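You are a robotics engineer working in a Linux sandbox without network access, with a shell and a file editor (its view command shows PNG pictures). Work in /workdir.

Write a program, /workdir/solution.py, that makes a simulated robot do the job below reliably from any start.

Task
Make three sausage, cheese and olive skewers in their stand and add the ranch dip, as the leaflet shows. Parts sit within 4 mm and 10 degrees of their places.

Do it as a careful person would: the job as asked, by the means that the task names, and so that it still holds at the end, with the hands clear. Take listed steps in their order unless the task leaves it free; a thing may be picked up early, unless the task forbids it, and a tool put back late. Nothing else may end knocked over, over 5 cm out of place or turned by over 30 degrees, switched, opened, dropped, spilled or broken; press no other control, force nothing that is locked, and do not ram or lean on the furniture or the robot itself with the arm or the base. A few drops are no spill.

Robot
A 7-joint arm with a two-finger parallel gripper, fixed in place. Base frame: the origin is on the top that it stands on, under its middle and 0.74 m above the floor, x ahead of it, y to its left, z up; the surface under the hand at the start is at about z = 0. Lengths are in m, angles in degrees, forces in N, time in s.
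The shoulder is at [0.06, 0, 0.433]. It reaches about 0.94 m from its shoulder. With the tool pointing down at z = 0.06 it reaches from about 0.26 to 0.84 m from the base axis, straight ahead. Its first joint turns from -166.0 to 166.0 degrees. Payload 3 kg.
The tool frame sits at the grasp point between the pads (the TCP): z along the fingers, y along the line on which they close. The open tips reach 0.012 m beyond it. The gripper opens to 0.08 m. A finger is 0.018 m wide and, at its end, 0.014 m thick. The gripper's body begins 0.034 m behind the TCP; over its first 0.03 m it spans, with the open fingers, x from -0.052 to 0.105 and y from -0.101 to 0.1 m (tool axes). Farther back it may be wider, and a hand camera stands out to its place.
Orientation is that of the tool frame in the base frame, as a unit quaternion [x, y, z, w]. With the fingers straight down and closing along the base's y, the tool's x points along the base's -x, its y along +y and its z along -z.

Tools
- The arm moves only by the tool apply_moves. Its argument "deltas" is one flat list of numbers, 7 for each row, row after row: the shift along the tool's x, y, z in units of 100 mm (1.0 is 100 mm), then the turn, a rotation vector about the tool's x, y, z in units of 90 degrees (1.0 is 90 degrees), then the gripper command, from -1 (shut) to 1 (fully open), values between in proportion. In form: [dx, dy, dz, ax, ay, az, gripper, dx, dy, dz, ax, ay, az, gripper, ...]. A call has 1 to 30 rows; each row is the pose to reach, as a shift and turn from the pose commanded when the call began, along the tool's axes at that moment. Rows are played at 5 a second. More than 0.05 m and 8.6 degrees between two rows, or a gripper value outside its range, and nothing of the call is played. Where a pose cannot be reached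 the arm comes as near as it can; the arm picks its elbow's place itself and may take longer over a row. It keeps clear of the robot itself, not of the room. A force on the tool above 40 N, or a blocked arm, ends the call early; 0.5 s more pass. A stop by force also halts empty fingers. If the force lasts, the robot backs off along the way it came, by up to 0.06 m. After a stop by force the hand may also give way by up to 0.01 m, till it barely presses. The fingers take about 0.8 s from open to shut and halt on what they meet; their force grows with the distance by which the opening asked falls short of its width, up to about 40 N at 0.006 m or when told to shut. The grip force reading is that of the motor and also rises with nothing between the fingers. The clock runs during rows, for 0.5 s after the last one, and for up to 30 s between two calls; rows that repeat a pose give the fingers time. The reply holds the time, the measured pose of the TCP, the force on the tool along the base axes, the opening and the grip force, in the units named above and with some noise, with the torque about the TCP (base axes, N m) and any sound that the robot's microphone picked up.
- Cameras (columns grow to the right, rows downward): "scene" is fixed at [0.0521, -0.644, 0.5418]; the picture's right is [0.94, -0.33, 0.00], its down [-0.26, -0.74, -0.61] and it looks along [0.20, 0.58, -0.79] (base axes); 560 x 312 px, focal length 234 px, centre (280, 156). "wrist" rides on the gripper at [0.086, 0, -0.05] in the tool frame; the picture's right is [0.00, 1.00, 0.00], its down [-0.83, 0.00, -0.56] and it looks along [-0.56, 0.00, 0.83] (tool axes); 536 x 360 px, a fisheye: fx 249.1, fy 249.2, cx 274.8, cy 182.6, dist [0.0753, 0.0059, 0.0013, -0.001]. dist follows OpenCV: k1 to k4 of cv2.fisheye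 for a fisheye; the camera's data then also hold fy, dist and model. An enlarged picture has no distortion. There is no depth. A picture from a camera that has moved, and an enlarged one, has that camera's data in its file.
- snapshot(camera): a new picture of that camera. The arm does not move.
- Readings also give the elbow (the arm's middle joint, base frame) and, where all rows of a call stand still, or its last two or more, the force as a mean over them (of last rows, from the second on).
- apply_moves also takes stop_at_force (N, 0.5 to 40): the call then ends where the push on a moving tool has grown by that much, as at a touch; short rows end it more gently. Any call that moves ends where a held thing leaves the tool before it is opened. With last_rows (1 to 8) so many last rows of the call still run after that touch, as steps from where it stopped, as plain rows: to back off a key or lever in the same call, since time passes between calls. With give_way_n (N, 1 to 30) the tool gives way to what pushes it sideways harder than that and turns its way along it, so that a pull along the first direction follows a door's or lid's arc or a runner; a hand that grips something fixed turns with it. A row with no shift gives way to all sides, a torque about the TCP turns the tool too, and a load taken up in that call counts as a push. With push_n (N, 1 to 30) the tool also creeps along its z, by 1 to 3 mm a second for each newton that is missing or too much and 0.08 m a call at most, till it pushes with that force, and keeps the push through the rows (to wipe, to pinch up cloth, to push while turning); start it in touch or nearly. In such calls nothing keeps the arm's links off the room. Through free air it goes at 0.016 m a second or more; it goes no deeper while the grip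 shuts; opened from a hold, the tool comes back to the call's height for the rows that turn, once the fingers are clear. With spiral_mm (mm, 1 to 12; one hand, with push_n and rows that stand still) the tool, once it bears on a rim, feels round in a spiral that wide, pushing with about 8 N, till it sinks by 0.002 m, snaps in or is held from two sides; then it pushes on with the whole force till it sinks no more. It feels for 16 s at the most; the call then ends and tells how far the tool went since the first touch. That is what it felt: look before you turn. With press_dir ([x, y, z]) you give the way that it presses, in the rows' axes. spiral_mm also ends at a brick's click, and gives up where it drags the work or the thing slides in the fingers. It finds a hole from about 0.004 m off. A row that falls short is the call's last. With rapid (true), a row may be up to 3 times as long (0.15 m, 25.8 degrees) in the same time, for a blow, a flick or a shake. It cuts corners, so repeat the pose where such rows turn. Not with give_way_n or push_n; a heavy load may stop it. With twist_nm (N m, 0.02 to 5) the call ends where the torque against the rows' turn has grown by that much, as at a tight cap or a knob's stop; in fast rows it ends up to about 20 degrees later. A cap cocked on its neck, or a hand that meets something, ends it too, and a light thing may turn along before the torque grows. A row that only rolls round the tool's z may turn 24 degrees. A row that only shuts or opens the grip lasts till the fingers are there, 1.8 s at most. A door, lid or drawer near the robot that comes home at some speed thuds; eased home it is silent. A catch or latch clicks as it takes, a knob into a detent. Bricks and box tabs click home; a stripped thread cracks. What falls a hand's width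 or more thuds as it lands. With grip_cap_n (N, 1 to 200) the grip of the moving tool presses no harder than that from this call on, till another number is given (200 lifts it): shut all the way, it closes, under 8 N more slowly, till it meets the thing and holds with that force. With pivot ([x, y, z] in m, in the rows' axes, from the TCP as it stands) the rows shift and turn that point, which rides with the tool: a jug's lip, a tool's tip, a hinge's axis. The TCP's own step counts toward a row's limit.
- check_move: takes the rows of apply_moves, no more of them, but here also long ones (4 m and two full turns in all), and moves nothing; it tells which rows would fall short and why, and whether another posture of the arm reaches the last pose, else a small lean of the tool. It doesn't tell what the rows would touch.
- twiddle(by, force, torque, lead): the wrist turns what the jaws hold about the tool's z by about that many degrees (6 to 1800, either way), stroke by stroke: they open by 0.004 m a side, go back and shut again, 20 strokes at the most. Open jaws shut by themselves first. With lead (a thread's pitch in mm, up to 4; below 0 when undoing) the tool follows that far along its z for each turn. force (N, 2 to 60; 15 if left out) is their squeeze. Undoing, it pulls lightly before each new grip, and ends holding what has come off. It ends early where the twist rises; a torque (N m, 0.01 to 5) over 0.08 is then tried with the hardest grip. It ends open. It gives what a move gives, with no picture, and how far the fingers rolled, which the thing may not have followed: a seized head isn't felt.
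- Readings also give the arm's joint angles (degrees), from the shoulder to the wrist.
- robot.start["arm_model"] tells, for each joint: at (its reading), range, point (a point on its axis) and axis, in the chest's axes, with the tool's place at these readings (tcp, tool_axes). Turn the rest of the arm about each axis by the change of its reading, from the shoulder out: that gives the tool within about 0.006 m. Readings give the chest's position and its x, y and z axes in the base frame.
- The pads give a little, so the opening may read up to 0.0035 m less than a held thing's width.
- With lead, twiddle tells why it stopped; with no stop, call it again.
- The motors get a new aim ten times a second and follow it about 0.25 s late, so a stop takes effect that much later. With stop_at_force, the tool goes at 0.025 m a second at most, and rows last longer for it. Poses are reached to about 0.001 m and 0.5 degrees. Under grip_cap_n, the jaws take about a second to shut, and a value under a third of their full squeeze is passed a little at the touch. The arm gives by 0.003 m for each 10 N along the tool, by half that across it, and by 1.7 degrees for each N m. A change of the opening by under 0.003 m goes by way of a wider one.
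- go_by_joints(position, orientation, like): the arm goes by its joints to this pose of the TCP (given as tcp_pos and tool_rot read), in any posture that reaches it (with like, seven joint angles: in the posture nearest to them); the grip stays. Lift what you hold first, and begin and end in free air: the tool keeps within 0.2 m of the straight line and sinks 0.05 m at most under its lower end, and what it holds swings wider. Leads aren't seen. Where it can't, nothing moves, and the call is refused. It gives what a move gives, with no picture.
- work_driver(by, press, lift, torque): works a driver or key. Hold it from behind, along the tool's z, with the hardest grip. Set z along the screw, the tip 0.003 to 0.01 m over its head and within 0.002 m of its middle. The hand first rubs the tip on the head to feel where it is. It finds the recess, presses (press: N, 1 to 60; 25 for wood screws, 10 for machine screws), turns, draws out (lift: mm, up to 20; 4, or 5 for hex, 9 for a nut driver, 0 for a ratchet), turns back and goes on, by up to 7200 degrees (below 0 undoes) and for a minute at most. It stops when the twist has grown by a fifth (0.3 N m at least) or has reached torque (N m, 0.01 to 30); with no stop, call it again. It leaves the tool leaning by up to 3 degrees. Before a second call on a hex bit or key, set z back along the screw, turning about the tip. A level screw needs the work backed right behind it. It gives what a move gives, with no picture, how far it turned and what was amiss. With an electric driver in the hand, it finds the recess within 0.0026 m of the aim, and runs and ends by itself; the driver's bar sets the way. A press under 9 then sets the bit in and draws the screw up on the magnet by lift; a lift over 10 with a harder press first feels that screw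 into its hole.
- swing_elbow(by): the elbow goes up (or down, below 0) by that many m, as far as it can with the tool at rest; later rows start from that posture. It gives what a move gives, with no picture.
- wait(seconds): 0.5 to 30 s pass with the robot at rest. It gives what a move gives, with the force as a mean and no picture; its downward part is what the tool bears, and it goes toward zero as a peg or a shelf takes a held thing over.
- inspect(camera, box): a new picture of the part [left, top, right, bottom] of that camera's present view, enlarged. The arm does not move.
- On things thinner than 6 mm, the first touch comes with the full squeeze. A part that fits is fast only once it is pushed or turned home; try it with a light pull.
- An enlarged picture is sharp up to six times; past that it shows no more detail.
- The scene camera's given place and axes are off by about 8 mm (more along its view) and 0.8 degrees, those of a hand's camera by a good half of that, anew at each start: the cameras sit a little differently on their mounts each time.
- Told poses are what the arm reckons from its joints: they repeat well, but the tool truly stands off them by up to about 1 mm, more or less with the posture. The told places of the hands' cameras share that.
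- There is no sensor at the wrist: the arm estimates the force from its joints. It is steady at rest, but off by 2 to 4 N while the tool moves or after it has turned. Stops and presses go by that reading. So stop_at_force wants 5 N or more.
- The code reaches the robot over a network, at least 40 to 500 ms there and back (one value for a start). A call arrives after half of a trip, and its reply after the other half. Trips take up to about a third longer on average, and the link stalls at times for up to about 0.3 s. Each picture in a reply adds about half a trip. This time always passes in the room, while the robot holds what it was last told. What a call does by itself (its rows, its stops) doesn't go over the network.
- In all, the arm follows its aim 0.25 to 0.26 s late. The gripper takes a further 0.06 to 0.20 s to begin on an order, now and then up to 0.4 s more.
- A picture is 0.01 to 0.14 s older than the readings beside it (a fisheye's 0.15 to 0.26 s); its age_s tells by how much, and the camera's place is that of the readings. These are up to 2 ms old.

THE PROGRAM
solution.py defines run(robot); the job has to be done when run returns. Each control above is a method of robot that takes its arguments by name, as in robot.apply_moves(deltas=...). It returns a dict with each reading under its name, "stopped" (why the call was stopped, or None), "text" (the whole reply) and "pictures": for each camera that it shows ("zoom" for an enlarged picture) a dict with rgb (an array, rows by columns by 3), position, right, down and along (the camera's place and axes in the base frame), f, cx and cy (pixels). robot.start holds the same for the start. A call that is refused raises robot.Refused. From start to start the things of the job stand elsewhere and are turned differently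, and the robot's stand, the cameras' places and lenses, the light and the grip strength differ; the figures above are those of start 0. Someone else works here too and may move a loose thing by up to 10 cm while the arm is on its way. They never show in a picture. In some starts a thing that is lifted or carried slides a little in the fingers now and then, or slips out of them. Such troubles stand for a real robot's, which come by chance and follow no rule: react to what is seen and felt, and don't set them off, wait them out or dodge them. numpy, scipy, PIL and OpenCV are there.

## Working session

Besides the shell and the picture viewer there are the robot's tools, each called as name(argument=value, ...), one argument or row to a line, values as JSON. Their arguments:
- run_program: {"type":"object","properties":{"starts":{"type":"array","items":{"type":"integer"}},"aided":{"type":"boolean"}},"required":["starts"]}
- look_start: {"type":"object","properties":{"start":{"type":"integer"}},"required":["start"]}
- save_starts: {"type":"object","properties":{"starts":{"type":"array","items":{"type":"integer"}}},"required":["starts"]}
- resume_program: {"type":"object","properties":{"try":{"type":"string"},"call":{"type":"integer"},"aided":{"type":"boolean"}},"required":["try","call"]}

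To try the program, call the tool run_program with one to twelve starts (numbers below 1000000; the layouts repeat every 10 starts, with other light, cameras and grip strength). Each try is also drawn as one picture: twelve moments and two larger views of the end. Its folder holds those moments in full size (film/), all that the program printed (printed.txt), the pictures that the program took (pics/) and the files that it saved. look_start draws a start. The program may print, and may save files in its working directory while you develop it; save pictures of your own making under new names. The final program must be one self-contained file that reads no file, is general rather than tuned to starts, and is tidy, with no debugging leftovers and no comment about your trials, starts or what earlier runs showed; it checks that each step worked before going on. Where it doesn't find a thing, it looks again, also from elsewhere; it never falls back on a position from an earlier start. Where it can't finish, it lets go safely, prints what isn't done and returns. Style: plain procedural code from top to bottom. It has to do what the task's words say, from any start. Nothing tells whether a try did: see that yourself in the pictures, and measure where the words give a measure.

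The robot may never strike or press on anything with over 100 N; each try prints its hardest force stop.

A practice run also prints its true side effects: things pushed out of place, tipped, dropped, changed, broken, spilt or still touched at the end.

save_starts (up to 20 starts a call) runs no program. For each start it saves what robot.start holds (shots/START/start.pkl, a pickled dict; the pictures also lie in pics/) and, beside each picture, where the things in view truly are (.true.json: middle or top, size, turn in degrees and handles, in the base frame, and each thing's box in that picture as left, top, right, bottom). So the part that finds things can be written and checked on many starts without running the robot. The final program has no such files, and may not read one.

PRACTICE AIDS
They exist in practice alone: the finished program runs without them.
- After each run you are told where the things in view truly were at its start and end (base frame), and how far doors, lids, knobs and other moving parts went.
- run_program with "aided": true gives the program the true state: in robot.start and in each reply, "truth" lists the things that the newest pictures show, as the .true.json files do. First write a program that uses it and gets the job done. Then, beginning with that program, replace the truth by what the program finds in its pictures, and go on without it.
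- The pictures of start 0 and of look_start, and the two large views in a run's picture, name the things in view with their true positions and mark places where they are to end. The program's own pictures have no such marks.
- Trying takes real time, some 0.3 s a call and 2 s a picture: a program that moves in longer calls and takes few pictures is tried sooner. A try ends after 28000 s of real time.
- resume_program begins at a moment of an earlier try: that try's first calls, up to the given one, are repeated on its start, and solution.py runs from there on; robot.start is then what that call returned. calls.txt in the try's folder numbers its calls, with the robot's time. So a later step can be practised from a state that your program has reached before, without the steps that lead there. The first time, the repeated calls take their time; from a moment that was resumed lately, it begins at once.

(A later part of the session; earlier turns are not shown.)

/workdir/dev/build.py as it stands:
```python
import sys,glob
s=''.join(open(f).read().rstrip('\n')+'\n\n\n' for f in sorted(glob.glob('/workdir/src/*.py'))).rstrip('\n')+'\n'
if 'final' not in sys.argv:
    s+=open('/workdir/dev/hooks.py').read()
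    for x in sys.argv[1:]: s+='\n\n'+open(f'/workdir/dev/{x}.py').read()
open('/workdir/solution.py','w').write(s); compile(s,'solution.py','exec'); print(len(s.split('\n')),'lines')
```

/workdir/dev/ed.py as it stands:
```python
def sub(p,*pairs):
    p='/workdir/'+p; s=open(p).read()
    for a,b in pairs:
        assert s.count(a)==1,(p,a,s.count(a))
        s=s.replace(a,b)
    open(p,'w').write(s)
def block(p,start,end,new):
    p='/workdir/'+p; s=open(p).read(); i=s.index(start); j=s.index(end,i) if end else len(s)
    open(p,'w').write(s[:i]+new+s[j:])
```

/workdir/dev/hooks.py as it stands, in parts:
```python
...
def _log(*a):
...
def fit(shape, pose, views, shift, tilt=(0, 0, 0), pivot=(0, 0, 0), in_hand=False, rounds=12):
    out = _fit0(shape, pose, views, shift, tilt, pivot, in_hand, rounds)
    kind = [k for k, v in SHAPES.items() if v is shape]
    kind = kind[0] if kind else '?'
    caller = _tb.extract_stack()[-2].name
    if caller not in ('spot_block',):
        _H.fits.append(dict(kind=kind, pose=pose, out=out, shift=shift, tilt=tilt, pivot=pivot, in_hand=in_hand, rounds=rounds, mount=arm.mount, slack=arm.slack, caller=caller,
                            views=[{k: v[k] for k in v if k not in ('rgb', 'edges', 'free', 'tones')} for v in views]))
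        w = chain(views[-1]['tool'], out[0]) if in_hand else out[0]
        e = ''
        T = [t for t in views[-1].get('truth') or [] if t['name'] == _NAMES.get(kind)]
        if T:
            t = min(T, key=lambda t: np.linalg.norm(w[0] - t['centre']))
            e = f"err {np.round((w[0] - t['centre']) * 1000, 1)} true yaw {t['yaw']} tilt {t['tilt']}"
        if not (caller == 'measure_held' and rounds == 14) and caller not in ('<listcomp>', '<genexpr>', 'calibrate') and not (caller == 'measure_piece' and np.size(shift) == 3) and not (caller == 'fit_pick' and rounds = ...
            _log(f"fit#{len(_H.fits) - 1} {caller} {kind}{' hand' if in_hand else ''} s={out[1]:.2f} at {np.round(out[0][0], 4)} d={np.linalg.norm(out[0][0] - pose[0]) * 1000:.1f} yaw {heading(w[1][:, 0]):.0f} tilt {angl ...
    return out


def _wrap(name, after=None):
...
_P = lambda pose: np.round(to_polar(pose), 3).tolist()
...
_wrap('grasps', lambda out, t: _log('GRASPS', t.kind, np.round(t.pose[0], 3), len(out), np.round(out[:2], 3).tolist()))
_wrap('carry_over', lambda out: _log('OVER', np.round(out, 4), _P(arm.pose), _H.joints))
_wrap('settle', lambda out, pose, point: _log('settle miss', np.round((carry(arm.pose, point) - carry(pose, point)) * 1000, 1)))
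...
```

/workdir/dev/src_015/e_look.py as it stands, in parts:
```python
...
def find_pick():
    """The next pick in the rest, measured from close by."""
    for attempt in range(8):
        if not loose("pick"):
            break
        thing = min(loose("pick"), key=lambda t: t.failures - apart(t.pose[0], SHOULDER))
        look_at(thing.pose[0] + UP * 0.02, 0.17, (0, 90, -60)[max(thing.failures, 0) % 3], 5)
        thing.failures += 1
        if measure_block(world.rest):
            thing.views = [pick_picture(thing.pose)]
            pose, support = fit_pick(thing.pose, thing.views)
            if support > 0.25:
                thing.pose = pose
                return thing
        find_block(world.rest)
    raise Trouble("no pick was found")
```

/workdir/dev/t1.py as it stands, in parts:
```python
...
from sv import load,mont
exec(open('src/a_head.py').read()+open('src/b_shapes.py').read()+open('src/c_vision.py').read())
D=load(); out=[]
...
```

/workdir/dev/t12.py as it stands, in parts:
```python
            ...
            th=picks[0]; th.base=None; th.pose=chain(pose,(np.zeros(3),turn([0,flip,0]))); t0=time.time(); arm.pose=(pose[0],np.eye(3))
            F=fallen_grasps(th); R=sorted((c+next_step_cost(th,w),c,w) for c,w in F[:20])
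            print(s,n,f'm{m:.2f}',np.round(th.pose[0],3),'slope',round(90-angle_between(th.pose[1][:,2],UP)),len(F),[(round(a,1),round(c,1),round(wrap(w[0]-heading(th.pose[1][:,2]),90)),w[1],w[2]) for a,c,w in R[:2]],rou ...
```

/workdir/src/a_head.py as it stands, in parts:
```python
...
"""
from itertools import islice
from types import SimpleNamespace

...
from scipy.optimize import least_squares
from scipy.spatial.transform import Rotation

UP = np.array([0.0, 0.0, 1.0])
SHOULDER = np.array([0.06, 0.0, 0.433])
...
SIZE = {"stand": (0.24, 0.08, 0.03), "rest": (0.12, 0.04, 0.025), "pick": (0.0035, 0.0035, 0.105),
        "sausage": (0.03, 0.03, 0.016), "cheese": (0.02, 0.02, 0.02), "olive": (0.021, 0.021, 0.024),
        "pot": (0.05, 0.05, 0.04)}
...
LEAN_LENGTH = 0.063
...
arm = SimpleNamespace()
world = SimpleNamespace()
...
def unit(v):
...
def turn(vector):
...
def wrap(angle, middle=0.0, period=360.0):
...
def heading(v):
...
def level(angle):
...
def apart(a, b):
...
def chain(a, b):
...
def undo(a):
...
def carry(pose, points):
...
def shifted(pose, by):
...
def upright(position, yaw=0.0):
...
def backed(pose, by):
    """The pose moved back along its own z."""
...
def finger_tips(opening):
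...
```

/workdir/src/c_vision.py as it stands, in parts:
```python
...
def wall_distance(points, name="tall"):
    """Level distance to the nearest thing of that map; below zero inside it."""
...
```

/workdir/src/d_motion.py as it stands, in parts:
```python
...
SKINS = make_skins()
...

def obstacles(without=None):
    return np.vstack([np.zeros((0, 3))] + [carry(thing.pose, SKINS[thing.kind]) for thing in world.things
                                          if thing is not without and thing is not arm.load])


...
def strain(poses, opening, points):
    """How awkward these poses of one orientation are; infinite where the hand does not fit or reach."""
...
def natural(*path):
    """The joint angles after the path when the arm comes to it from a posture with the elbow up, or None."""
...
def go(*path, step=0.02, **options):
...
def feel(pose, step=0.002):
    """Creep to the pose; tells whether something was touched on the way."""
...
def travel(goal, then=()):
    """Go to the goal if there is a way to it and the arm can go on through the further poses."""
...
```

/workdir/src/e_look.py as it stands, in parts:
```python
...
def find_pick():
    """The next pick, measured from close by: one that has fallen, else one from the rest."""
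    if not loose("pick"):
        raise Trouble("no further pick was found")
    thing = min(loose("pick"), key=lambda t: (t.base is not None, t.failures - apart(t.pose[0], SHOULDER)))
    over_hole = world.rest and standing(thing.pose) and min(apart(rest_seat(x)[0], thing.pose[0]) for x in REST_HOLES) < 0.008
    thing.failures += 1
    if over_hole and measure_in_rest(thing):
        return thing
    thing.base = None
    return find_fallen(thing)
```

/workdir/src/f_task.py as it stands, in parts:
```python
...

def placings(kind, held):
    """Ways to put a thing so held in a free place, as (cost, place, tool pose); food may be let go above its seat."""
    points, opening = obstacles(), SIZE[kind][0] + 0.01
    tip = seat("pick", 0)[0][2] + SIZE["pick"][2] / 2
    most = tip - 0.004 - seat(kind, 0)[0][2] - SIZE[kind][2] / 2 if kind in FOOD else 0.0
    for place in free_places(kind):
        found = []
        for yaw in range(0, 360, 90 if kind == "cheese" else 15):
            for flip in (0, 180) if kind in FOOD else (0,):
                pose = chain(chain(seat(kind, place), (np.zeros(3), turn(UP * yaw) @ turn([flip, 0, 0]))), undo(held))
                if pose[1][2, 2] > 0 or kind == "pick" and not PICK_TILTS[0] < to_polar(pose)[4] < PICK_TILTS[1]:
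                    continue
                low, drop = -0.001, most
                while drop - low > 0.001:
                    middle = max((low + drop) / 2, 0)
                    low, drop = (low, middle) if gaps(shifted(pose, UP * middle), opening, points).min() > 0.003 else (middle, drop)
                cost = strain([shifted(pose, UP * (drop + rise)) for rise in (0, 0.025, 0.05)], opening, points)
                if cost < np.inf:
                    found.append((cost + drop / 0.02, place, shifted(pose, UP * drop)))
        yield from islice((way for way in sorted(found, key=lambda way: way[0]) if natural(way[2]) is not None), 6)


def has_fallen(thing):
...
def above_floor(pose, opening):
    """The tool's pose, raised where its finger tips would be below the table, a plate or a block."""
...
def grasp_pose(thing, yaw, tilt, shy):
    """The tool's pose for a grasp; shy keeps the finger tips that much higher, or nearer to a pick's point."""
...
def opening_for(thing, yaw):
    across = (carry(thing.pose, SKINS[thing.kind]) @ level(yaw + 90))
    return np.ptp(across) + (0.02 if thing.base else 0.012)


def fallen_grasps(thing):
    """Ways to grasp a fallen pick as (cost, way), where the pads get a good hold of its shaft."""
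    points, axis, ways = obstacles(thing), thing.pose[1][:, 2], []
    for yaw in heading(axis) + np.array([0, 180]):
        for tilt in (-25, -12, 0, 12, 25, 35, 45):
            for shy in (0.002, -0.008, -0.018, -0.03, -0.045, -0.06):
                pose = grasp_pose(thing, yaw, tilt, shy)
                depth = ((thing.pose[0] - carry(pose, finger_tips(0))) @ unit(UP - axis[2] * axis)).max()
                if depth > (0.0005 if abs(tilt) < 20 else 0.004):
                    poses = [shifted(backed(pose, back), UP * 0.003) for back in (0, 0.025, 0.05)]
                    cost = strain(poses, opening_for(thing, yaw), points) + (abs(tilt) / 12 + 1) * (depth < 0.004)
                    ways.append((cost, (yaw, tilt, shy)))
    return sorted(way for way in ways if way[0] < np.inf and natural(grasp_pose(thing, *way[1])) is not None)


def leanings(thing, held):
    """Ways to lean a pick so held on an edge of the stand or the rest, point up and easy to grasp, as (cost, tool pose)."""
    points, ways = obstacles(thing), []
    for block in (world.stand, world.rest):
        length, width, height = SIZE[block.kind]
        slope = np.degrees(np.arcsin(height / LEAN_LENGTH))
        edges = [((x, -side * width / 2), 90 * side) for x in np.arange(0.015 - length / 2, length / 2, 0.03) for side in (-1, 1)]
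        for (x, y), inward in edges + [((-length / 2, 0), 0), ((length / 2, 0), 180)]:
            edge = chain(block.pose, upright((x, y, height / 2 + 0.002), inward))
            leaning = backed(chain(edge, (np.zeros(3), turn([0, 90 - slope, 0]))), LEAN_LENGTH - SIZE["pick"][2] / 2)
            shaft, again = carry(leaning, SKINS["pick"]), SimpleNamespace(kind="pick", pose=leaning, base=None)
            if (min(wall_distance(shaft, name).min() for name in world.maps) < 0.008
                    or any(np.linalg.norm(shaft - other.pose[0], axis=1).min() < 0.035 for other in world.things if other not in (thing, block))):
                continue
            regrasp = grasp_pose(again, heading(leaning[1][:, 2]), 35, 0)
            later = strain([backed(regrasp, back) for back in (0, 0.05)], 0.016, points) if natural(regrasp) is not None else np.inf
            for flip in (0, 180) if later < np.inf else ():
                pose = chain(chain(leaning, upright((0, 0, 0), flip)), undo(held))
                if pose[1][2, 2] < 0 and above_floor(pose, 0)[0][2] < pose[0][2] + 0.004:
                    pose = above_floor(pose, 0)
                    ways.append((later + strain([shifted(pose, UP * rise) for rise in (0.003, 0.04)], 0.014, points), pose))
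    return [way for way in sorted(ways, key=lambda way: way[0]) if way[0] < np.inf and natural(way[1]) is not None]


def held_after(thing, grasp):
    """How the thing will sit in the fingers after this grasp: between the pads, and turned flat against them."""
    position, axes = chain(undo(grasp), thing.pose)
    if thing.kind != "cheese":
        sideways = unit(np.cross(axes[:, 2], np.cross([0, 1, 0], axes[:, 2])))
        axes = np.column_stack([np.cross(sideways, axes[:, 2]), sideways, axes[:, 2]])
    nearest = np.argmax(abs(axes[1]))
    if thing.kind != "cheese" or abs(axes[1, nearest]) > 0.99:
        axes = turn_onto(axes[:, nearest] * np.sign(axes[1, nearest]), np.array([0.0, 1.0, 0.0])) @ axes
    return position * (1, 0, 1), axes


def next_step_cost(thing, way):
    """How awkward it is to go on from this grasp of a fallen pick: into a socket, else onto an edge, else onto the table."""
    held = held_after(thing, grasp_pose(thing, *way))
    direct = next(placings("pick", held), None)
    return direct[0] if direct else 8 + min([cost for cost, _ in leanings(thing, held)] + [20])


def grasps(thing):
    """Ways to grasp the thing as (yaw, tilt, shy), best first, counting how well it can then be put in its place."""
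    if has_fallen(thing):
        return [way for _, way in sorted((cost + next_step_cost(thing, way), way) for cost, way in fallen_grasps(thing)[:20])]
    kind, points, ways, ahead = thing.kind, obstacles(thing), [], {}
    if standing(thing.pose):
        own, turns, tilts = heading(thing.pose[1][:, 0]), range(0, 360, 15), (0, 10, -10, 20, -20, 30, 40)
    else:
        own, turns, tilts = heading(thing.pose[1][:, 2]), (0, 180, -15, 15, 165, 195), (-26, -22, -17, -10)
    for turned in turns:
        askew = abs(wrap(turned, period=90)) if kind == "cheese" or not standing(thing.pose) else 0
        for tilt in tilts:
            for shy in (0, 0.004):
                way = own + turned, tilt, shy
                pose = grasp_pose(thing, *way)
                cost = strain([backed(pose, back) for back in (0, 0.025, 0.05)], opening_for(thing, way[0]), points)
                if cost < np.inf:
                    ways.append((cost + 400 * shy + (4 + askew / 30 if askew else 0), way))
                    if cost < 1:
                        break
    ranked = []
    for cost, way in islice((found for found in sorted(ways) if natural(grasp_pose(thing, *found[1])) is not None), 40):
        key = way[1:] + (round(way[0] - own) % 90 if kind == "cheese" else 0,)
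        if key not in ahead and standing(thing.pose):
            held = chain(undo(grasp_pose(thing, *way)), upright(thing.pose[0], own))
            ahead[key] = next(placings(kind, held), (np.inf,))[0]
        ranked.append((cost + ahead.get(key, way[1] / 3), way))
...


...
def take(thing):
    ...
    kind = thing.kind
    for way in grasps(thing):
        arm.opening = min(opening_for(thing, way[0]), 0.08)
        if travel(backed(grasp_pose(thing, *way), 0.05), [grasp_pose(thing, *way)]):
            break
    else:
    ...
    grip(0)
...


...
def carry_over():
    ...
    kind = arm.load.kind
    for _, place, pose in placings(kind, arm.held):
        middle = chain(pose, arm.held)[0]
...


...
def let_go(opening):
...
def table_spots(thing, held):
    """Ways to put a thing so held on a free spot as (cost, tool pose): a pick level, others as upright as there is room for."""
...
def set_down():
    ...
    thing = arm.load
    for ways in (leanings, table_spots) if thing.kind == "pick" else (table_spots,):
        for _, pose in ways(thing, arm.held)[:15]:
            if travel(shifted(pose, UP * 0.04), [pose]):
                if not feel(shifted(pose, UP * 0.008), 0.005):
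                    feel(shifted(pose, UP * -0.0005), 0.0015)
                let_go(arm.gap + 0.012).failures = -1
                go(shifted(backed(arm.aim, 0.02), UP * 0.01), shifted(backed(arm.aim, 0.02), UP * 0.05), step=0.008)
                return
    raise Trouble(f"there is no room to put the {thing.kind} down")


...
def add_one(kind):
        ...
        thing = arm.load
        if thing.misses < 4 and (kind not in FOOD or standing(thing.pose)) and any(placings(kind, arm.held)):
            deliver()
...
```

```bash
cd /workdir && python3 - <<'EOF'
import sys; sys.path.insert(0,'dev')
from ed import *
sub('src/d_motion.py',('''def obstacles(without=None):
    return np.vstack([np.zeros((0, 3))] + [carry(thing.pose, SKINS[thing.kind]) for thing in world.things
                                          if thing is not without and thing is not arm.load])''','''def obstacles(*without):
    return np.vstack([np.zeros((0, 3))] + [carry(thing.pose, SKINS[thing.kind]) for thing in world.things
                                          if all(thing is not other for other in (arm.load, *without))])'''))
sub('src/f_task.py',('''def placings(kind, held):''','''def placings(thing, held):'''),
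('''    points, opening = obstacles(), SIZE[kind][0] + 0.01
''','''    kind, points, opening = thing.kind, obstacles(thing), SIZE[thing.kind][0] + 0.01
'''),
('placings("pick", held)','placings(thing, held)'),('next(placings(kind, held)','next(placings(thing, held)'),
('in placings(kind, arm.held):','in placings(arm.load, arm.held):'),('any(placings(kind, arm.held))','any(placings(thing, arm.held))'))
block('src/f_task.py','def leanings(thing, held):','def held_after','''def leaning_poses(thing):
    """Poses of a pick that leans on an edge of the stand or the rest, point up, as (cost of grasping it there, pose)."""
    points, found = obstacles(thing), []
    for block in (world.stand, world.rest):
        (length, width, height), others = SIZE[block.kind], obstacles(thing, block)
        slope = np.degrees(np.arcsin(height / LEAN_LENGTH))
        edges = [(x, -side * width / 2, 90 * side) for x in np.arange(0.015 - length / 2, length / 2, 0.03) for side in (-1, 1)]
        for x, y, inward in edges + [(-length / 2, 0, 0), (length / 2, 0, 180)]:
            edge = chain(block.pose, upright((x, y, height / 2 + 0.002), inward))
            pose = backed((edge[0], edge[1] @ turn([0, 90 - slope, 0])), LEAN_LENGTH - SIZE["pick"][2] / 2)
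            shaft = carry(pose, SKINS["pick"])
            grasp = grasp_pose(SimpleNamespace(kind="pick", pose=pose, base=None), heading(pose[1][:, 2]), 35, 0.002)
            if min(cdist(shaft, others).min(), *(wall_distance(shaft, name).min() for name in world.maps)) > 0.008:
                cost = strain([backed(grasp, back) for back in (0, 0.05)], 0.016, points)
                found += [(cost, pose)] if cost < np.inf and natural(grasp) is not None else []
    return sorted(found, key=lambda way: way[0])


def leanings(thing, held, poses):
    """Ways to bring a pick so held to one of these leaning poses, as (cost, tool pose)."""
    points, ways = obstacles(thing), []
    for later, leaning in poses:
        for flip in (0, 180):
            pose = chain(chain(leaning, upright((0, 0, 0), flip)), undo(held))
            raised = above_floor(pose, 0)
            if pose[1][2, 2] < 0 and raised[0][2] < pose[0][2] + 0.004:
                ways.append((later + strain([shifted(raised, UP * rise) for rise in (0.003, 0.04)], 0.014, points), raised))
    return (way for way in sorted(ways, key=lambda way: way[0]) if way[0] < np.inf and natural(way[1]) is not None)


''')
block('src/f_task.py','def next_step_cost','def grasps(thing):','')
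block('src/f_task.py','def fallen_grasps(thing):','def leaning_poses','')
sub('src/f_task.py',('''def grasps(thing):
    """Ways to grasp the thing as (yaw, tilt, shy), best first, counting how well it can then be put in its place."""
    if has_fallen(thing):
        return [way for _, way in sorted((cost + next_step_cost(thing, way), way) for cost, way in fallen_grasps(thing)[:20])]
''','''def fallen_grasps(thing):
    """Ways to grasp a fallen pick, best first: those that lead on to a socket, then to an edge, then to the table."""
    points, axis, poses, ways = obstacles(thing), thing.pose[1][:, 2], leaning_poses(thing)[:10], []
    for way in product(heading(axis) + np.array([0, 180]), (-25, -12, 0, 12, 25, 35, 45), (0.002, -0.01, -0.025, -0.045, -0.06)):
        pose = grasp_pose(thing, *way)
        depth = ((thing.pose[0] - carry(pose, finger_tips(0))) @ unit(UP - axis[2] * axis)).max()
        if depth < (0.0005 if abs(way[1]) < 20 else 0.004):
            continue
        cost = strain([shifted(backed(pose, back), UP * 0.003) for back in (0, 0.025, 0.05)], opening_for(thing, way[0]), points)
        if cost < np.inf and natural(pose) is not None:
            held = held_after(thing, pose)
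            ahead = next(placings(thing, held), None) or (8 + next(leanings(thing, held, poses), (20,))[0],)
            ways.append((cost + ahead[0] + (1 + abs(way[1]) / 8) * (depth < 0.004), way))
    return [way for _, way in sorted(ways)]


def grasps(thing):
    """Ways to grasp the thing as (yaw, tilt, shy), best first, counting how well it can then be put in its place."""
'''),
('''    for way in grasps(thing):
''','''    for way in fallen_grasps(thing) if has_fallen(thing) else grasps(thing):
'''),
('''    for ways in (leanings, table_spots) if thing.kind == "pick" else (table_spots,):
        for _, pose in ways(thing, arm.held)[:15]:
            if travel(shifted(pose, UP * 0.04), [pose]):
                if not feel(shifted(pose, UP * 0.008), 0.005):
                    feel(shifted(pose, UP * -0.0005), 0.0015)
                let_go(arm.gap + 0.012).failures = -1
                go(shifted(backed(arm.aim, 0.02), UP * 0.01), shifted(backed(arm.aim, 0.02), UP * 0.05), step=0.008)
                return
''','''    ways = list(leanings(thing, arm.held, leaning_poses(thing))) if thing.kind == "pick" else []
    for _, pose in ways[:8] + table_spots(thing, arm.held)[:15]:
        if travel(shifted(pose, UP * 0.04), [pose]):
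            if not feel(shifted(pose, UP * 0.008), 0.005):
                feel(shifted(pose, UP * -0.0005), 0.0015)
            let_go(arm.gap + 0.012).failures = -1
            go(shifted(backed(arm.aim, 0.02), UP * 0.01), shifted(backed(arm.aim, 0.02), UP * 0.05), step=0.008)
            return
'''))
sub('src/a_head.py',('from itertools import islice\n','from itertools import islice, product\n'),('from scipy.spatial.transform','from scipy.spatial.distance import cdist\nfrom scipy.spatial.transform'))
sub('dev/t12.py',('F=fallen_grasps(th); R=sorted((c+next_step_cost(th,w),c,w) for c,w in F[:20])','F=fallen_grasps(th); t1=time.time()-t0; LP=leaning_poses(th); R=[(next(placings(th,h),(99,))[0],next(leanings(th,h,LP),(99,))[0],w) for w in F[:2] for h in [held_after(th,grasp_pose(th,*w))]]'),('round(time.time()-t0,1)','len(LP),round(t1,1)'))
EOF
cd dev && python3 t12.py 2>&1 | sed 's/np.float64//g'
```

```text
0 0 m0.87 [ 0.268 -0.409  0.029] slope 28 26 [((0.9), 99, 0, 25, 0.002), ((0.5), 99, 0, 35, 0.002)] 0 1.0
0 0 m0.87 [ 0.268 -0.409  0.029] slope -28 22 [(99, 99, 180, 0, -0.06), (99, 99, 180, 12, -0.06)] 0 0.4
0 1 m0.84 [ 0.186 -0.382  0.002] slope 0 12 [(99, 99, 0, 0, 0.002), (99, 99, 180, 0, 0.002)] 0 0.4
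0 1 m0.84 [ 0.186 -0.382  0.002] slope 0 8 [(99, 99, 180, 0, -0.06), (99, 99, 0, 0, -0.06)] 0 0.3
0 2 m0.95 [ 0.409 -0.377  0.032] slope 0 15 [(99, 99, 180, 0, 0.002), (99, 99, 180, 0, -0.01)] 0 0.3
0 2 m0.95 [ 0.409 -0.377  0.032] slope 0 15 [(99, 99, 0, 0, -0.06), (99, 99, 0, 0, -0.045)] 0 0.3
2 0 m0.83 [ 0.265 -0.339  0.002] slope 0 1 [(99, 99, 0, 12, -0.045)] 0 0.2
2 0 m0.83 [ 0.265 -0.339  0.002] slope 0 3 [(99, 99, 180, 12, -0.01), (99, 99, 180, 0, -0.025)] 0 0.2
2 2 m0.91 [ 0.242 -0.33   0.002] slope 0 0 [] 0 0.1
2 2 m0.91 [ 0.242 -0.33   0.002] slope 0 0 [] 0 0.1
3 0 m0.71 [ 0.332 -0.058  0.002] slope 0 0 [] 0 0.2
3 0 m0.71 [ 0.332 -0.058  0.002] slope 0 0 [] 0 0.2
3 1 m0.95 [0.421 0.014 0.032] slope 0 15 [(99, 99, 0, 0, -0.01), (99, 99, 0, 0, -0.025)] 0 0.3
3 1 m0.95 [0.421 0.014 0.032] slope 0 14 [(99, 99, 180, 0, -0.045), (99, 99, 180, 0, -0.06)] 0 0.3
4 0 m0.89 [ 0.266 -0.328  0.017] slope -20 12 [(99, 99, 180, 12, -0.01), (99, 99, 180, 0, -0.025)] 0 0.3
4 0 m0.89 [ 0.266 -0.328  0.017] slope 20 15 [((5.8), 99, 0, 25, -0.045), (99, 99, 0, 12, -0.045)] 0 0.6
4 1 m0.93 [ 0.369 -0.267  0.032] slope 0 13 [(99, 99, 180, 12, -0.06), (99, 99, 180, 0, -0.06)] 0 0.3
4 1 m0.93 [ 0.369 -0.267  0.032] slope 0 14 [(99, 99, 0, -12, 0.002), (99, 99, 0, 25, 0.002)] 0 0.3
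9 0 m0.83 [ 0.102 -0.442  0.018] slope -23 41 [(99, 99, 180, 0, -0.01), (99, 99, 0, 0, -0.01)] 0 0.7
9 0 m0.83 [ 0.102 -0.442  0.018] slope 23 36 [((1.3), 99, 0, 25, -0.025), ((4.6), 99, 0, 25, -0.045)] 0 1.0
9 2 m0.88 [ 0.101 -0.366  0.002] slope 0 8 [(99, 99, 0, 0, -0.045), (99, 99, 0, 0, -0.06)] 0 0.4
9 2 m0.88 [ 0.101 -0.366  0.002] slope 0 11 [(99, 99, 180, 0, -0.01), (99, 99, 180, 0, 0.002)] 0 0.4
```

```bash
cd /workdir && python3 - <<'EOF'
import sys; sys.path.insert(0,'dev')
from ed import *
sub('src/f_task.py',('''            grasp = grasp_pose(SimpleNamespace(kind="pick", pose=pose, base=None), heading(pose[1][:, 2]), 35, 0.002)
            if min(cdist(shaft, others).min(), *(wall_distance(shaft, name).min() for name in world.maps)) > 0.008:
                cost = strain([backed(grasp, back) for back in (0, 0.05)], 0.016, points)
                found += [(cost, pose)] if cost < np.inf and natural(grasp) is not None else []
    return sorted(found, key=lambda way: way[0])
''','''            if min(cdist(shaft, others).min(), *(wall_distance(shaft, name).min() for name in world.maps)) > 0.008:
                leaning = SimpleNamespace(kind="pick", pose=pose, base=None)
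                found.append((min(fallen_strain(leaning, (heading(pose[1][:, 2]), tilt, 0.002), points) for tilt in (25, 35)), pose))
    return sorted((way for way in found if way[0] < np.inf), key=lambda way: way[0])
'''),
('''def leaning_poses(thing):''','''def fallen_strain(thing, way, points):
    """How awkward and how shallow this grasp of a fallen pick is; infinite where it cannot be made."""
    pose, axis = grasp_pose(thing, *way), thing.pose[1][:, 2]
    depth = ((thing.pose[0] - carry(pose, finger_tips(0))) @ unit(UP - axis[2] * axis)).max()
    if depth < (0.0005 if abs(way[1]) < 20 else 0.004):
        return np.inf
    cost = strain([shifted(backed(pose, back), UP * 0.003) for back in (0, 0.025, 0.05)], opening_for(thing, way[0]), points)
    cost += (1 + abs(way[1]) / 8) * (depth < 0.004) + abs(wrap(way[0] - heading(axis), period=180)) / 3
    return cost if cost < np.inf and natural(pose) is not None else np.inf


def leaning_poses(thing):'''),
('''    across = (carry(thing.pose, SKINS[thing.kind]) @ level(yaw + 90))
    return np.ptp(across) + (0.02 if thing.base else 0.012)
''','''    if has_fallen(thing):
        return 0.013 + 0.02 * abs(thing.pose[1][:, 2] @ level(yaw + 90))
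    return np.ptp(carry(thing.pose, SKINS[thing.kind]) @ level(yaw + 90)) + (0.02 if thing.base else 0.012)
'''))
block('src/f_task.py','def fallen_grasps(thing):','def grasps(thing):','''def fallen_grasps(thing):
    """Ways to grasp a fallen pick, best first: those that lead on to a socket, then to an edge, then to the table."""
    points, poses, ranked = obstacles(thing), leaning_poses(thing)[:10], []
    yaws = heading(thing.pose[1][:, 2]) + np.add.outer((0, 180), (0, 15, -15, 30, -30)).ravel()
    ways = product(yaws, (-25, -12, 0, 12, 25, 35, 45), (0.002, -0.01, -0.025, -0.045, -0.06))
    for cost, way in sorted((fallen_strain(thing, way, points), way) for way in ways)[:40]:
        if cost < np.inf:
            held = held_after(thing, grasp_pose(thing, *way))
            ahead = next(placings(thing, held), None) or (8 + next(leanings(thing, held, poses), (20,))[0],)
            ranked.append((cost + ahead[0], way))
    return [way for _, way in sorted(ranked)]


''')
sub('src/f_task.py',('''    position, axes = chain(undo(grasp), thing.pose)
    if thing.kind != "cheese":
''','''    position, axes = chain(undo(grasp), thing.pose)
    pinch = position - (position @ axes[:, 2]) * axes[:, 2] if thing.kind == "pick" else position
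    reach = (position - pinch) @ axes[:, 2]
    if thing.kind != "cheese":
'''),('''    return position * (1, 0, 1), axes
''','''    return pinch * (1, 0, 1) + reach * axes[:, 2], axes
'''),
('''        sideways = unit(np.cross(axes[:, 2], np.cross([0, 1, 0], axes[:, 2])))
''','''        sideways = unit(np.cross(axes[:, 2], np.cross([0, 1, 0], axes[:, 2])))
'''))
EOF
cd dev; sed -i 's/\[(round(a,1),round(c,1),/[(round(float(a),1),round(float(c),1),/' t12.py; python3 t12.py 2>&1 | sed 's/np.float64//g'
```

```text
0 0 m0.87 [ 0.268 -0.409  0.029] slope 28 40 [(0.9, 6.5, 0, 25, 0.002), (0.5, 7.0, 0, 35, 0.002)] 6 2.8
0 0 m0.87 [ 0.268 -0.409  0.029] slope -28 40 [(99.0, 6.7, 180, -12, -0.045), (99.0, 6.9, 180, 0, -0.025)] 6 2.1
0 1 m0.84 [ 0.186 -0.382  0.002] slope 0 40 [(99.0, 4.7, 0, 0, 0.002), (99.0, 4.8, 180, 0, 0.002)] 6 2.4
0 1 m0.84 [ 0.186 -0.382  0.002] slope 0 40 [(99.0, 5.2, 180, 0, -0.06), (99.0, 5.4, 0, 0, -0.06)] 6 2.2
0 2 m0.95 [ 0.409 -0.377  0.032] slope 0 40 [(99.0, 4.8, 180, 0, 0.002), (99.0, 4.5, 180, 0, -0.045)] 6 2.3
0 2 m0.95 [ 0.409 -0.377  0.032] slope 0 40 [(99.0, 4.4, 0, 0, -0.045), (99.0, 3.6, 0, 12, -0.06)] 6 3.0
2 0 m0.83 [ 0.265 -0.339  0.002] slope 0 7 [(99.0, 4.4, 0, 12, -0.045), (99.0, 4.9, -15, 0, -0.045)] 4 1.5
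2 0 m0.83 [ 0.265 -0.339  0.002] slope 0 10 [(99.0, 99.0, 180, 12, -0.01), (99.0, 99.0, 180, 0, -0.025)] 4 0.7
2 2 m0.91 [ 0.242 -0.33   0.002] slope 0 4 [(99.0, 5.7, 0, 12, -0.01), (99.0, 4.4, 30, 12, -0.045)] 4 0.7
2 2 m0.91 [ 0.242 -0.33   0.002] slope 0 4 [(99.0, 99.0, 180, 12, -0.06), (99.0, 99.0, 0, -12, -0.06)] 4 0.7
3 0 m0.71 [ 0.332 -0.058  0.002] slope 0 0 [] 3 0.6
3 0 m0.71 [ 0.332 -0.058  0.002] slope 0 0 [] 3 0.6
3 1 m0.95 [0.421 0.014 0.032] slope 0 40 [(99.0, 4.9, 0, 0, 0.002), (99.0, 4.3, 0, 12, 0.002)] 3 1.7
3 1 m0.95 [0.421 0.014 0.032] slope 0 40 [(99.0, 4.8, 180, 0, 0.002), (99.0, 5.9, 180, 0, -0.045)] 3 1.6
4 0 m0.89 [ 0.266 -0.328  0.017] slope -20 40 [(99.0, 99.0, 180, 12, -0.01), (99.0, 99.0, 180, 0, -0.025)] 8 1.7
4 0 m0.89 [ 0.266 -0.328  0.017] slope 20 40 [(1.4, 99.0, 0, 25, -0.025), (5.8, 6.1, 0, 25, -0.045)] 8 2.8
4 1 m0.93 [ 0.369 -0.267  0.032] slope 0 40 [(99.0, 99.0, 180, 12, -0.06), (99.0, 99.0, 180, 0, -0.06)] 8 1.6
4 1 m0.93 [ 0.369 -0.267  0.032] slope 0 40 [(99.0, 4.3, 0, 0, -0.06), (99.0, 4.5, 0, 25, 0.002)] 8 2.2
9 0 m0.83 [ 0.102 -0.442  0.018] slope -23 40 [(99.0, 6.1, 180, -12, 0.002), (99.0, 4.6, 0, 35, -0.045)] 14 3.1
9 0 m0.83 [ 0.102 -0.442  0.018] slope 23 40 [(1.3, 99.0, 0, 25, -0.025), (4.6, 6.5, 0, 25, -0.045)] 14 3.5
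9 2 m0.88 [ 0.101 -0.366  0.002] slope 0 40 [(99.0, 5.1, 0, 0, -0.045), (99.0, 3.7, 0, 12, -0.06)] 14 2.6
9 2 m0.88 [ 0.101 -0.366  0.002] slope 0 40 [(99.0, 4.7, 180, 0, 0.002), (99.0, 4.1, 0, 12, 0.002)] 14 2.6
```

```bash
cd /workdir && python3 - <<'EOF'
import sys; sys.path.insert(0,'dev')
from ed import *
sub('src/e_look.py',('''key=lambda t: (t.base is not None, t.failures - apart(t.pose[0], SHOULDER)))''','''key=lambda t: t.failures - apart(t.pose[0], SHOULDER))'''),
('''    """The next pick, measured from close by: one that has fallen, else one from the rest."""''','''    """The next pick, in the rest or fallen, measured from close by."""'''))
sub('dev/hooks.py',("_wrap('carry_over'","""_wrap('fallen_grasps', lambda out, t: _log('FALLEN GRASPS', np.round(t.pose[0], 3), 'axis', np.round(t.pose[1][:, 2], 2), len(out), np.round(out[:2], 3).tolist()))
_wrap('spot_fallen', lambda out, *a: _log('SPOT FALLEN', np.round(out[0][0], 3), round(out[1], 2)))
_wrap('set_down', lambda out: _log('SET DOWN', _P(arm.pose)))
_wrap('measure_foot', lambda out, t: _log('FOOT', np.round(carry(arm.held, UP * -0.0525), 4)))
_wrap('carry_over'"""),
("if not (caller == 'measure_held' and rounds == 14)","if not (caller == 'measure_fallen' and np.size(shift) == 1 and shift == 0) and not (caller == 'measure_held' and rounds == 14)"),
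("    if caller not in ('spot_block',):","    if caller not in ('spot_block',) and not (np.size(shift) == 1 and shift == 0):"))
EOF
echo "ORDER = ('pick',); _DROP.kinds = ('pick',)" > dev/x_picks.py; python3 dev/build.py x_inject x_picks
```

```text
1787 lines
```

run_program(
  starts=[0,4,9],
  aided=true,
)

```text
start 0: the program ran to its end; ended at 913 s after 424 calls; force stops 0; side effects: none; picture: runs/017_start0/film.png
truly, at the start (base frame, m): skewer stand middle [0.335, -0.388, 0.015], turned -177.0 degrees; sausage slice middle [0.065, -0.387, 0.008], turned 5.0 degrees; cheese cube middle [0.41, -0.269, 0.01], turned -85.0 degrees; green olive middle [0.335, -0.586, 0.012], turned 163.0 degrees; steel pick middle [0.155, -0.249, 0.058], turned -82.0 degrees; sausage slice middle [0.373, -0.107, 0.015], turned 78.0 degrees; cheese cube middle [0.106, -0.452, 0.01], turned 40.0 degrees; green olive middle [0.135, -0.175, 0.012], turned -4.0 degrees; steel pick middle [0.16, -0.289, 0.058], turned -82.0 degrees; sausage slice middle [0.436, -0.144, 0.008], turned -41.0 degrees; cheese cube middle [0.281, -0.194, 0.01], turned -26.0 degrees; green olive middle [0.286, -0.277, 0.012], turned 100.0 degrees; steel pick middle [0.166, -0.328, 0.058], turned -82.0 degrees; ranch pot middle [0.18, -0.564, 0.02], turned 29.0 degrees; narrow tasting plate middle [0.34, -0.512, 0.004], turned -90.0 degrees; skewer leaflet middle [0.576, -0.305, 0.133], turned -92.0 degrees
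truly, at the end (base frame, m): skewer stand middle [0.335, -0.388, 0.015], turned -177.0 degrees; sausage slice middle [0.065, -0.387, 0.008], turned 5.0 degrees; cheese cube middle [0.41, -0.269, 0.01], turned -85.0 degrees; green olive middle [0.335, -0.586, 0.012], turned 163.0 degrees; steel pick middle [0.419, -0.382, 0.061], turned 177.0 degrees; sausage slice middle [0.373, -0.107, 0.015], turned 78.0 degrees; cheese cube middle [0.106, -0.452, 0.01], turned 40.0 degrees; green olive middle [0.135, -0.175, 0.012], turned -4.0 degrees; steel pick middle [0.185, -0.395, 0.002], turned -8.0 degrees; sausage slice middle [0.436, -0.144, 0.008], turned -41.0 degrees; cheese cube middle [0.281, -0.194, 0.01], turned -26.0 degrees; green olive middle [0.286, -0.277, 0.012], turned 100.0 degrees; steel pick middle [0.387, -0.394, 0.032], turned -98.0 degrees; ranch pot middle [0.18, -0.564, 0.02], turned 29.0 degrees; pick rest middle [0.161, -0.287, 0.013], turned -82.0 degrees; narrow tasting plate middle [0.34, -0.512, 0.004], turned -90.0 degrees
52 Trouble: the pick left the fingers.
72 Trouble: the pick left the fingers.
92 Trouble: there is no room to grasp the pick.
113 Trouble: there is no room to grasp the pick.
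163 Trouble: there is no room to grasp the pick.
184 Trouble: there is no room to grasp the pick.
205 Trouble: there is no room to grasp the pick.
224 Trouble: there is no room to grasp the pick.
245 Trouble: there is no room to grasp the pick.
266 Trouble: there is no room to grasp the pick.
286 Trouble: there is no room to grasp the pick.
306 Trouble: there is no room to grasp the pick.
326 Trouble: there is no room to grasp the pick.
346 Trouble: there is no room to grasp the pick.
365 Trouble: there is no room to grasp the pick.
385 Trouble: there is no room to grasp the pick.
404 Trouble: there is no room to grasp the pick.
423 Trouble: there is no room to grasp the pick.
424 Not in place: 1 pick.

start 4: the program ran to its end; ended at 1277 s after 583 calls; force stops 0; side effects: none; picture: runs/017_start4/film.png
truly, at the start (base frame, m): skewer stand middle [0.338, -0.334, 0.015], turned -97.0 degrees; sausage slice middle [0.097, -0.293, 0.008], turned 157.0 degrees; cheese cube middle [0.442, -0.09, 0.01], turned 36.0 degrees; green olive middle [0.203, -0.468, 0.012], turned 146.0 degrees; steel pick middle [0.164, -0.247, 0.058], turned -90.0 degrees; sausage slice middle [0.43, -0.23, 0.008], turned -98.0 degrees; cheese cube middle [0.442, -0.377, 0.01], turned 145.0 degrees; green olive middle [0.23, -0.281, 0.012], turned -120.0 degrees; steel pick middle [0.164, -0.287, 0.058], turned -90.0 degrees; sausage slice middle [0.261, -0.105, 0.015], turned 169.0 degrees; cheese cube middle [0.185, -0.174, 0.017], turned -155.0 degrees; green olive middle [0.391, -0.611, 0.012], turned -167.0 degrees; steel pick middle [0.164, -0.327, 0.058], turned -90.0 degrees; ranch pot middle [0.14, -0.557, 0.02], turned -168.0 degrees; skewer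 leaflet middle [0.583, -0.306, 0.133], turned -90.0 degrees; narrow tasting plate middle [0.34, -0.512, 0.004], turned -90.0 degrees
truly, at the end (base frame, m): skewer stand middle [0.338, -0.335, 0.015], turned -97.0 degrees; sausage slice middle [0.097, -0.293, 0.008], turned 157.0 degrees; cheese cube middle [0.442, -0.09, 0.01], turned 36.0 degrees; green olive middle [0.203, -0.468, 0.012], turned 146.0 degrees; steel pick middle [0.342, -0.303, 0.061], turned -102.0 degrees; sausage slice middle [0.43, -0.23, 0.008], turned -98.0 degrees; cheese cube middle [0.442, -0.377, 0.01], turned 145.0 degrees; green olive middle [0.229, -0.278, 0.012], turned -109.0 degrees; steel pick middle [0.349, -0.248, 0.061], turned -7.0 degrees; sausage slice middle [0.261, -0.105, 0.015], turned 169.0 degrees; cheese cube middle [0.185, -0.174, 0.017], turned -155.0 degrees; steel pick middle [0.337, -0.358, 0.06], turned -123.0 degrees; ranch pot middle [0.14, -0.557, 0.02], turned -168.0 degrees; narrow tasting plate middle [0.34, -0.512, 0.004], turned -90.0 degrees; pick rest middle [0.166, -0.286, 0.013], turned -90.0 degrees; skewer leaflet middle [0.583, -0.306, 0.133], turned -90.0 degrees
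52 Trouble: the pick left the fingers.
71 Trouble: there is no room to grasp the pick.
91 Trouble: there is no room to grasp the pick.
133 Trouble: the pick left the fingers.
151 Trouble: there is no room to grasp the pick.
181 Trouble: the pick could not be made out in the fingers.
263 Trouble: the pick could not be made out in the fingers.
299 Trouble: the pick could not be made out in the fingers.
339 Trouble: the pick left the fingers.
366 Trouble: the pick could not be made out in the fingers.
458 Trouble: the pick did not go into the socket.
465 Trouble: the pick could not be made out in the fingers.
471 Trouble: the pick could not be made out in the fingers.
529 Trouble: the pick did not go into the socket.
569 Trouble: the pick could not be made out in the fingers.
583 The three skewers and the dip are in the stand.

start 9: the program ran to its end; ended at 664 s after 411 calls; force stops 0; side effects: none; picture: runs/017_start9/film.png
truly, at the start (base frame, m): skewer stand middle [-0.009, -0.389, 0.015], turned 118.0 degrees; sausage slice middle [0.345, -0.109, 0.015], turned 134.0 degrees; cheese cube middle [0.279, -0.352, 0.01], turned -13.0 degrees; green olive middle [0.358, -0.378, 0.012], turned -88.0 degrees; sausage slice middle [0.381, -0.278, 0.008], turned -156.0 degrees; cheese cube middle [0.303, -0.411, 0.01], turned -10.0 degrees; sausage slice middle [0.433, -0.169, 0.008], turned 28.0 degrees; cheese cube middle [0.446, -0.311, 0.01], turned -21.0 degrees; green olive middle [0.285, -0.548, 0.019], turned -134.0 degrees; ranch pot middle [0.387, -0.668, 0.02], turned -176.0 degrees; skewer leaflet middle [0.584, -0.32, 0.133], turned -90.0 degrees; long tasting plate middle [0.283, -0.135, 0.004], turned -93.0 degrees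; brass thumb screw middle [0.395, 0.025, 0.024], turned 90.0 degrees; lifting knob middle [0.335, 0.025, 0.023], turned 90.0 degrees; lever pad middle [0.275, 0.025, 0.015], turned 90.0 degrees; pick rest middle [0.156, -0.307, 0.013], turned -75.0 degrees
truly, at the end (base frame, m): skewer stand middle [-0.009, -0.389, 0.015], turned 118.0 degrees; sausage slice middle [0.345, -0.109, 0.015], turned 134.0 degrees; cheese cube middle [0.279, -0.352, 0.01], turned -13.0 degrees; steel pick middle [0.006, -0.417, 0.061], turned -35.0 degrees; sausage slice middle [0.381, -0.278, 0.008], turned -156.0 degrees; cheese cube middle [0.303, -0.411, 0.01], turned -10.0 degrees; green olive middle [0.226, -0.49, 0.019], turned -2.0 degrees; steel pick middle [0.031, -0.465, 0.061], turned -47.0 degrees; sausage slice middle [0.433, -0.169, 0.008], turned 28.0 degrees; cheese cube middle [0.446, -0.311, 0.01], turned -21.0 degrees; green olive middle [0.285, -0.548, 0.019], turned -134.0 degrees; steel pick middle [-0.013, -0.272, 0.025], turned -61.0 degrees; ranch pot middle [0.387, -0.668, 0.02], turned -176.0 degrees
51 Trouble: the pick left the fingers.
92 Trouble: the pick could not be made out in the fingers.
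100 Trouble: the pick could not be made out in the fingers.
107 Trouble: the pick could not be made out in the fingers.
169 Trouble: there is no place to look from.
210 Trouble: the pick left the fingers.
397 Trouble: the hand did not get where it should (out of reach).
398 Trouble: it found no way there; nothing moved.
399 Trouble: it found no way there; nothing moved.
400 Trouble: it found no way there; nothing moved.
401 Trouble: it found no way there; nothing moved.
402 Trouble: it found no way there; nothing moved.
403 Trouble: it found no way there; nothing moved.
404 Trouble: it found no way there; nothing moved.
405 Trouble: it found no way there; nothing moved.
406 Trouble: it found no way there; nothing moved.
407 Trouble: it found no way there; nothing moved.
408 Trouble: it found no way there; nothing moved.
409 Trouble: it found no way there; nothing moved.
410 Trouble: it found no way there; nothing moved.
411 Not in place: 1 pick.
```

```bash
cd /workdir && cat > dev/lg.sh <<'EOF'
#!/bin/bash
# lg.sh RUN from to [width] [exclude regex]
awk -v a=$2 -v b=$3 '{n=substr($1,2)+0; if ((n>=a&&n<=b)) print}' /workdir/runs/$1/log.txt | grep -Ev "${5:-^$}" | sed 's/the force on the tool changed by as much as was aske*d*/force/; s/stopped in //; s/measure_/m_/; s/  */ /g; s/^\[\([0-9]*\) [0-9]*s\]/\1/; s/true yaw [-0-9.]* //; s/ yaw -*[0-9]* tilt/ t/' | cut -c1-${4:-150}
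EOF
dev/lg.sh 017_start0 50 165 150 'm_block|measure_block|fit_pick|settle|things'
```

```text
51 INJECTED DROP pick [ 0.372 -0.387 0.142]
52 PRINT Trouble: the pick left the fingers.
53 BY JOINTS [-61. 25. 9. 138. 16. 14. -81.] [-60.6, 24.8, 9.1, 138.1, 15.7, 14.5, -80.5] [ 0.371 -0.387 0.142]
60 GRASPS pick [ 0.16 -0.288 0.057] 40 [[427.618, -10.0, 0.0], [442.618, -10.0, 0.0]]
63 fit#32 m_again tip s=0.48 at [ 0.1593 -0.2875 0.0575] d=0.9 t 2.2 err [-0.7 0.5 -0.5] tilt 2
68 fit#39 m_held ends hand s=0.45 at [0.0063 0.0003 0.0316] d=0.1 t 6.7 err [-1.3 -1.1 10.5] tilt 1
68 TOOK pick [-70.819, 0.306, 0.136, 138.412, -9.961, 0.237] [-82.6, 10.4, 12.3, 165.0, 19.6, 13.1, -157.4] 0.0025
71 INJECTED DROP pick [ 0.22 -0.341 0.14 ]
72 PRINT Trouble: the pick left the fingers.
86 SPOT FALLEN [ 0.183 -0.394 0.002] 0.82
86 fit#40 m_fallen pick s=0.56 at [ 1.832e-01 -3.943e-01 1.000e-04] d=1.9 t 90.8 err [-1.8 0.7 -1.9] tilt 90
92 fit#41 m_fallen pick s=0.54 at [ 0.1837 -0.3943 -0.001 ] d=1.2 t 90.3 err [-1.3 0.7 -3. ] tilt 90
92 fit#42 m_fallen ends s=0.40 at [ 0.1835 -0.3952 -0.001 ] d=0.1 t 89.7 err [-1.5 -0.2 -3. ] tilt 90
92 fit#43 m_fallen ends s=0.47 at [ 0.184 -0.3942 -0.0013] d=0.4 t 89.8 err [-1. 0.8 -3.3] tilt 90
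92 fit#44 m_fallen pick s=0.57 at [ 0.1839 -0.3942 -0.0014] d=0.1 t 89.7 err [-1.1 0.8 -3.4] tilt 90
92 FALLEN GRASPS [ 0.184 -0.394 -0.001] axis [0.14 0.99 0.01] 0 []
92 PRINT Trouble: there is no room to grasp the pick.
94 BY JOINTS [-86. 18. 13. 151. 27. 13. 63.] [-84.3, 18.3, 12.0, 150.6, 28.2, 13.1, 62.0] [ 0.181 -0.392 0.138]
106 SPOT FALLEN [ 0.184 -0.397 0.002] 0.81
106 fit#45 m_fallen pick s=0.57 at [ 0.1837 -0.3943 0.0007] d=2.8 t 90.0 err [-1.3 0.7 -1.3] tilt 90
113 fit#46 m_fallen pick s=0.55 at [ 0.1838 -0.3942 -0.0012] d=1.8 t 90.0 err [-1.2 0.8 -3.2] tilt 90
113 fit#47 m_fallen ends s=0.43 at [ 0.184 -0.3942 -0.0015] d=0.3 t 89.9 err [-1. 0.8 -3.5] tilt 90
113 fit#48 m_fallen ends s=0.40 at [ 0.1835 -0.3952 -0.0012] d=0.2 t 89.5 err [-1.5 -0.2 -3.2] tilt 90
113 fit#49 m_fallen pick s=0.55 at [ 0.184 -0.3942 -0.0015] d=0.1 t 89.8 err [-1. 0.8 -3.5] tilt 90
113 FALLEN GRASPS [ 0.184 -0.394 -0.002] axis [0.14 0.99 0. ] 0 []
113 PRINT Trouble: there is no room to grasp the pick.
115 BY JOINTS [-64. 19. -7. 148. -18. 20. -42.] [-63.4, 18.7, -8.2, 147.5, -17.5, 20.1, -41.8] [ 0.185 -0.397 0.138]
119 GRASPS pick [ 0.154 -0.249 0.057] 40 [[442.602, -10.0, 0.0], [412.602, -20.0, 0.0]]
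122 fit#55 m_again tip s=0.29 at [ 0.1538 -0.2474 0.0575] d=0.3 t 2.4 err [-0.2 2.6 0.5] tilt 3
127 fit#62 m_held ends hand s=0.38 at [0.0066 0.0006 0.0335] d=0.1 t 6.6 err [0. 1.5 7.8] tilt 1
127 TOOK pick [-69.126, 0.266, 0.136, 151.807, -9.995, 0.07] [-110.7, 9.1, 34.4, 171.6, -9.0, 10.3, -149.8] 0.0025
130 OVER [-0.085 0. ] [-47.171, 0.525, 0.142, 49.438, -16.902, -0.337] [-71.3, 29.2, 23.2, 136.4, 21.1, 6.4, -74.9]
131 fit#64 m_opening socket s=0.79 at [ 0.4192 -0.3833 0.03 ] d=0.4 t 0.0 
133 fit#71 m_held ends hand s=0.42 at [0.0065 0.0004 0.0331] d=0.0 t 0.3 err [-0.6 0.6 7.8] tilt 8
134 stop: row 8: force [0.4157, -0.3831, 0.1235] F [1.0, -1.2, -0.1] gap 0.0025
137 fit#72 m_foot ends s=0.25 at [ 0.4236 -0.3832 0.1073] d=4.2 t 2.4 err [4.6 0.8 0.3] tilt 8
137 fit#73 m_foot ends s=0.25 at [ 0.4236 -0.3832 0.1073] d=0.0 t 2.5 err [4.6 0.8 0.3] tilt 8
137 FOOT [0.0181 0.001 0.0923]
142 stop: row 14: force [0.4136, -0.3831, 0.1131] F [-1.6, 3.3, 0.5] gap 0.0025
143 LET GO pick [ 0.4197 -0.3834 0.0718] tcp z 0.1143
157 SPOT FALLEN [ 0.183 -0.402 0.002] 0.84
157 fit#76 m_fallen pick s=0.54 at [ 0.1829 -0.3992 0.0006] d=2.9 t 90.6 err [-2.1 -4.2 -1.4] tilt 90
163 fit#77 m_fallen pick s=0.53 at [ 0.1831 -0.3987 -0.001 ] d=1.7 t 90.3 err [-1.9 -3.7 -3. ] tilt 90
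163 fit#78 m_fallen ends s=0.41 at [ 0.184 -0.3947 -0.0011] d=0.4 t 90.0 err [-1. 0.3 -3.1] tilt 90
163 fit#79 m_fallen ends s=0.45 at [ 0.1839 -0.3942 -0.0012] d=0.3 t 89.8 err [-1.1 0.8 -3.2] tilt 90
163 fit#80 m_fallen pick s=0.57 at [ 0.1838 -0.3942 -0.0013] d=0.0 t 89.8 err [-1.2 0.8 -3.3] tilt 90
163 FALLEN GRASPS [ 0.184 -0.394 -0.001] axis [0.14 0.99 0. ] 0 []
163 PRINT Trouble: there is no room to grasp the pick.
165 BY JOINTS [-86. 19. 13. 150. 26. 14. 64.] [-83.8, 18.5, 11.2, 149.8, 27.9, 13.8, 62.6] [ 0.181 -0.397 0.138]
```

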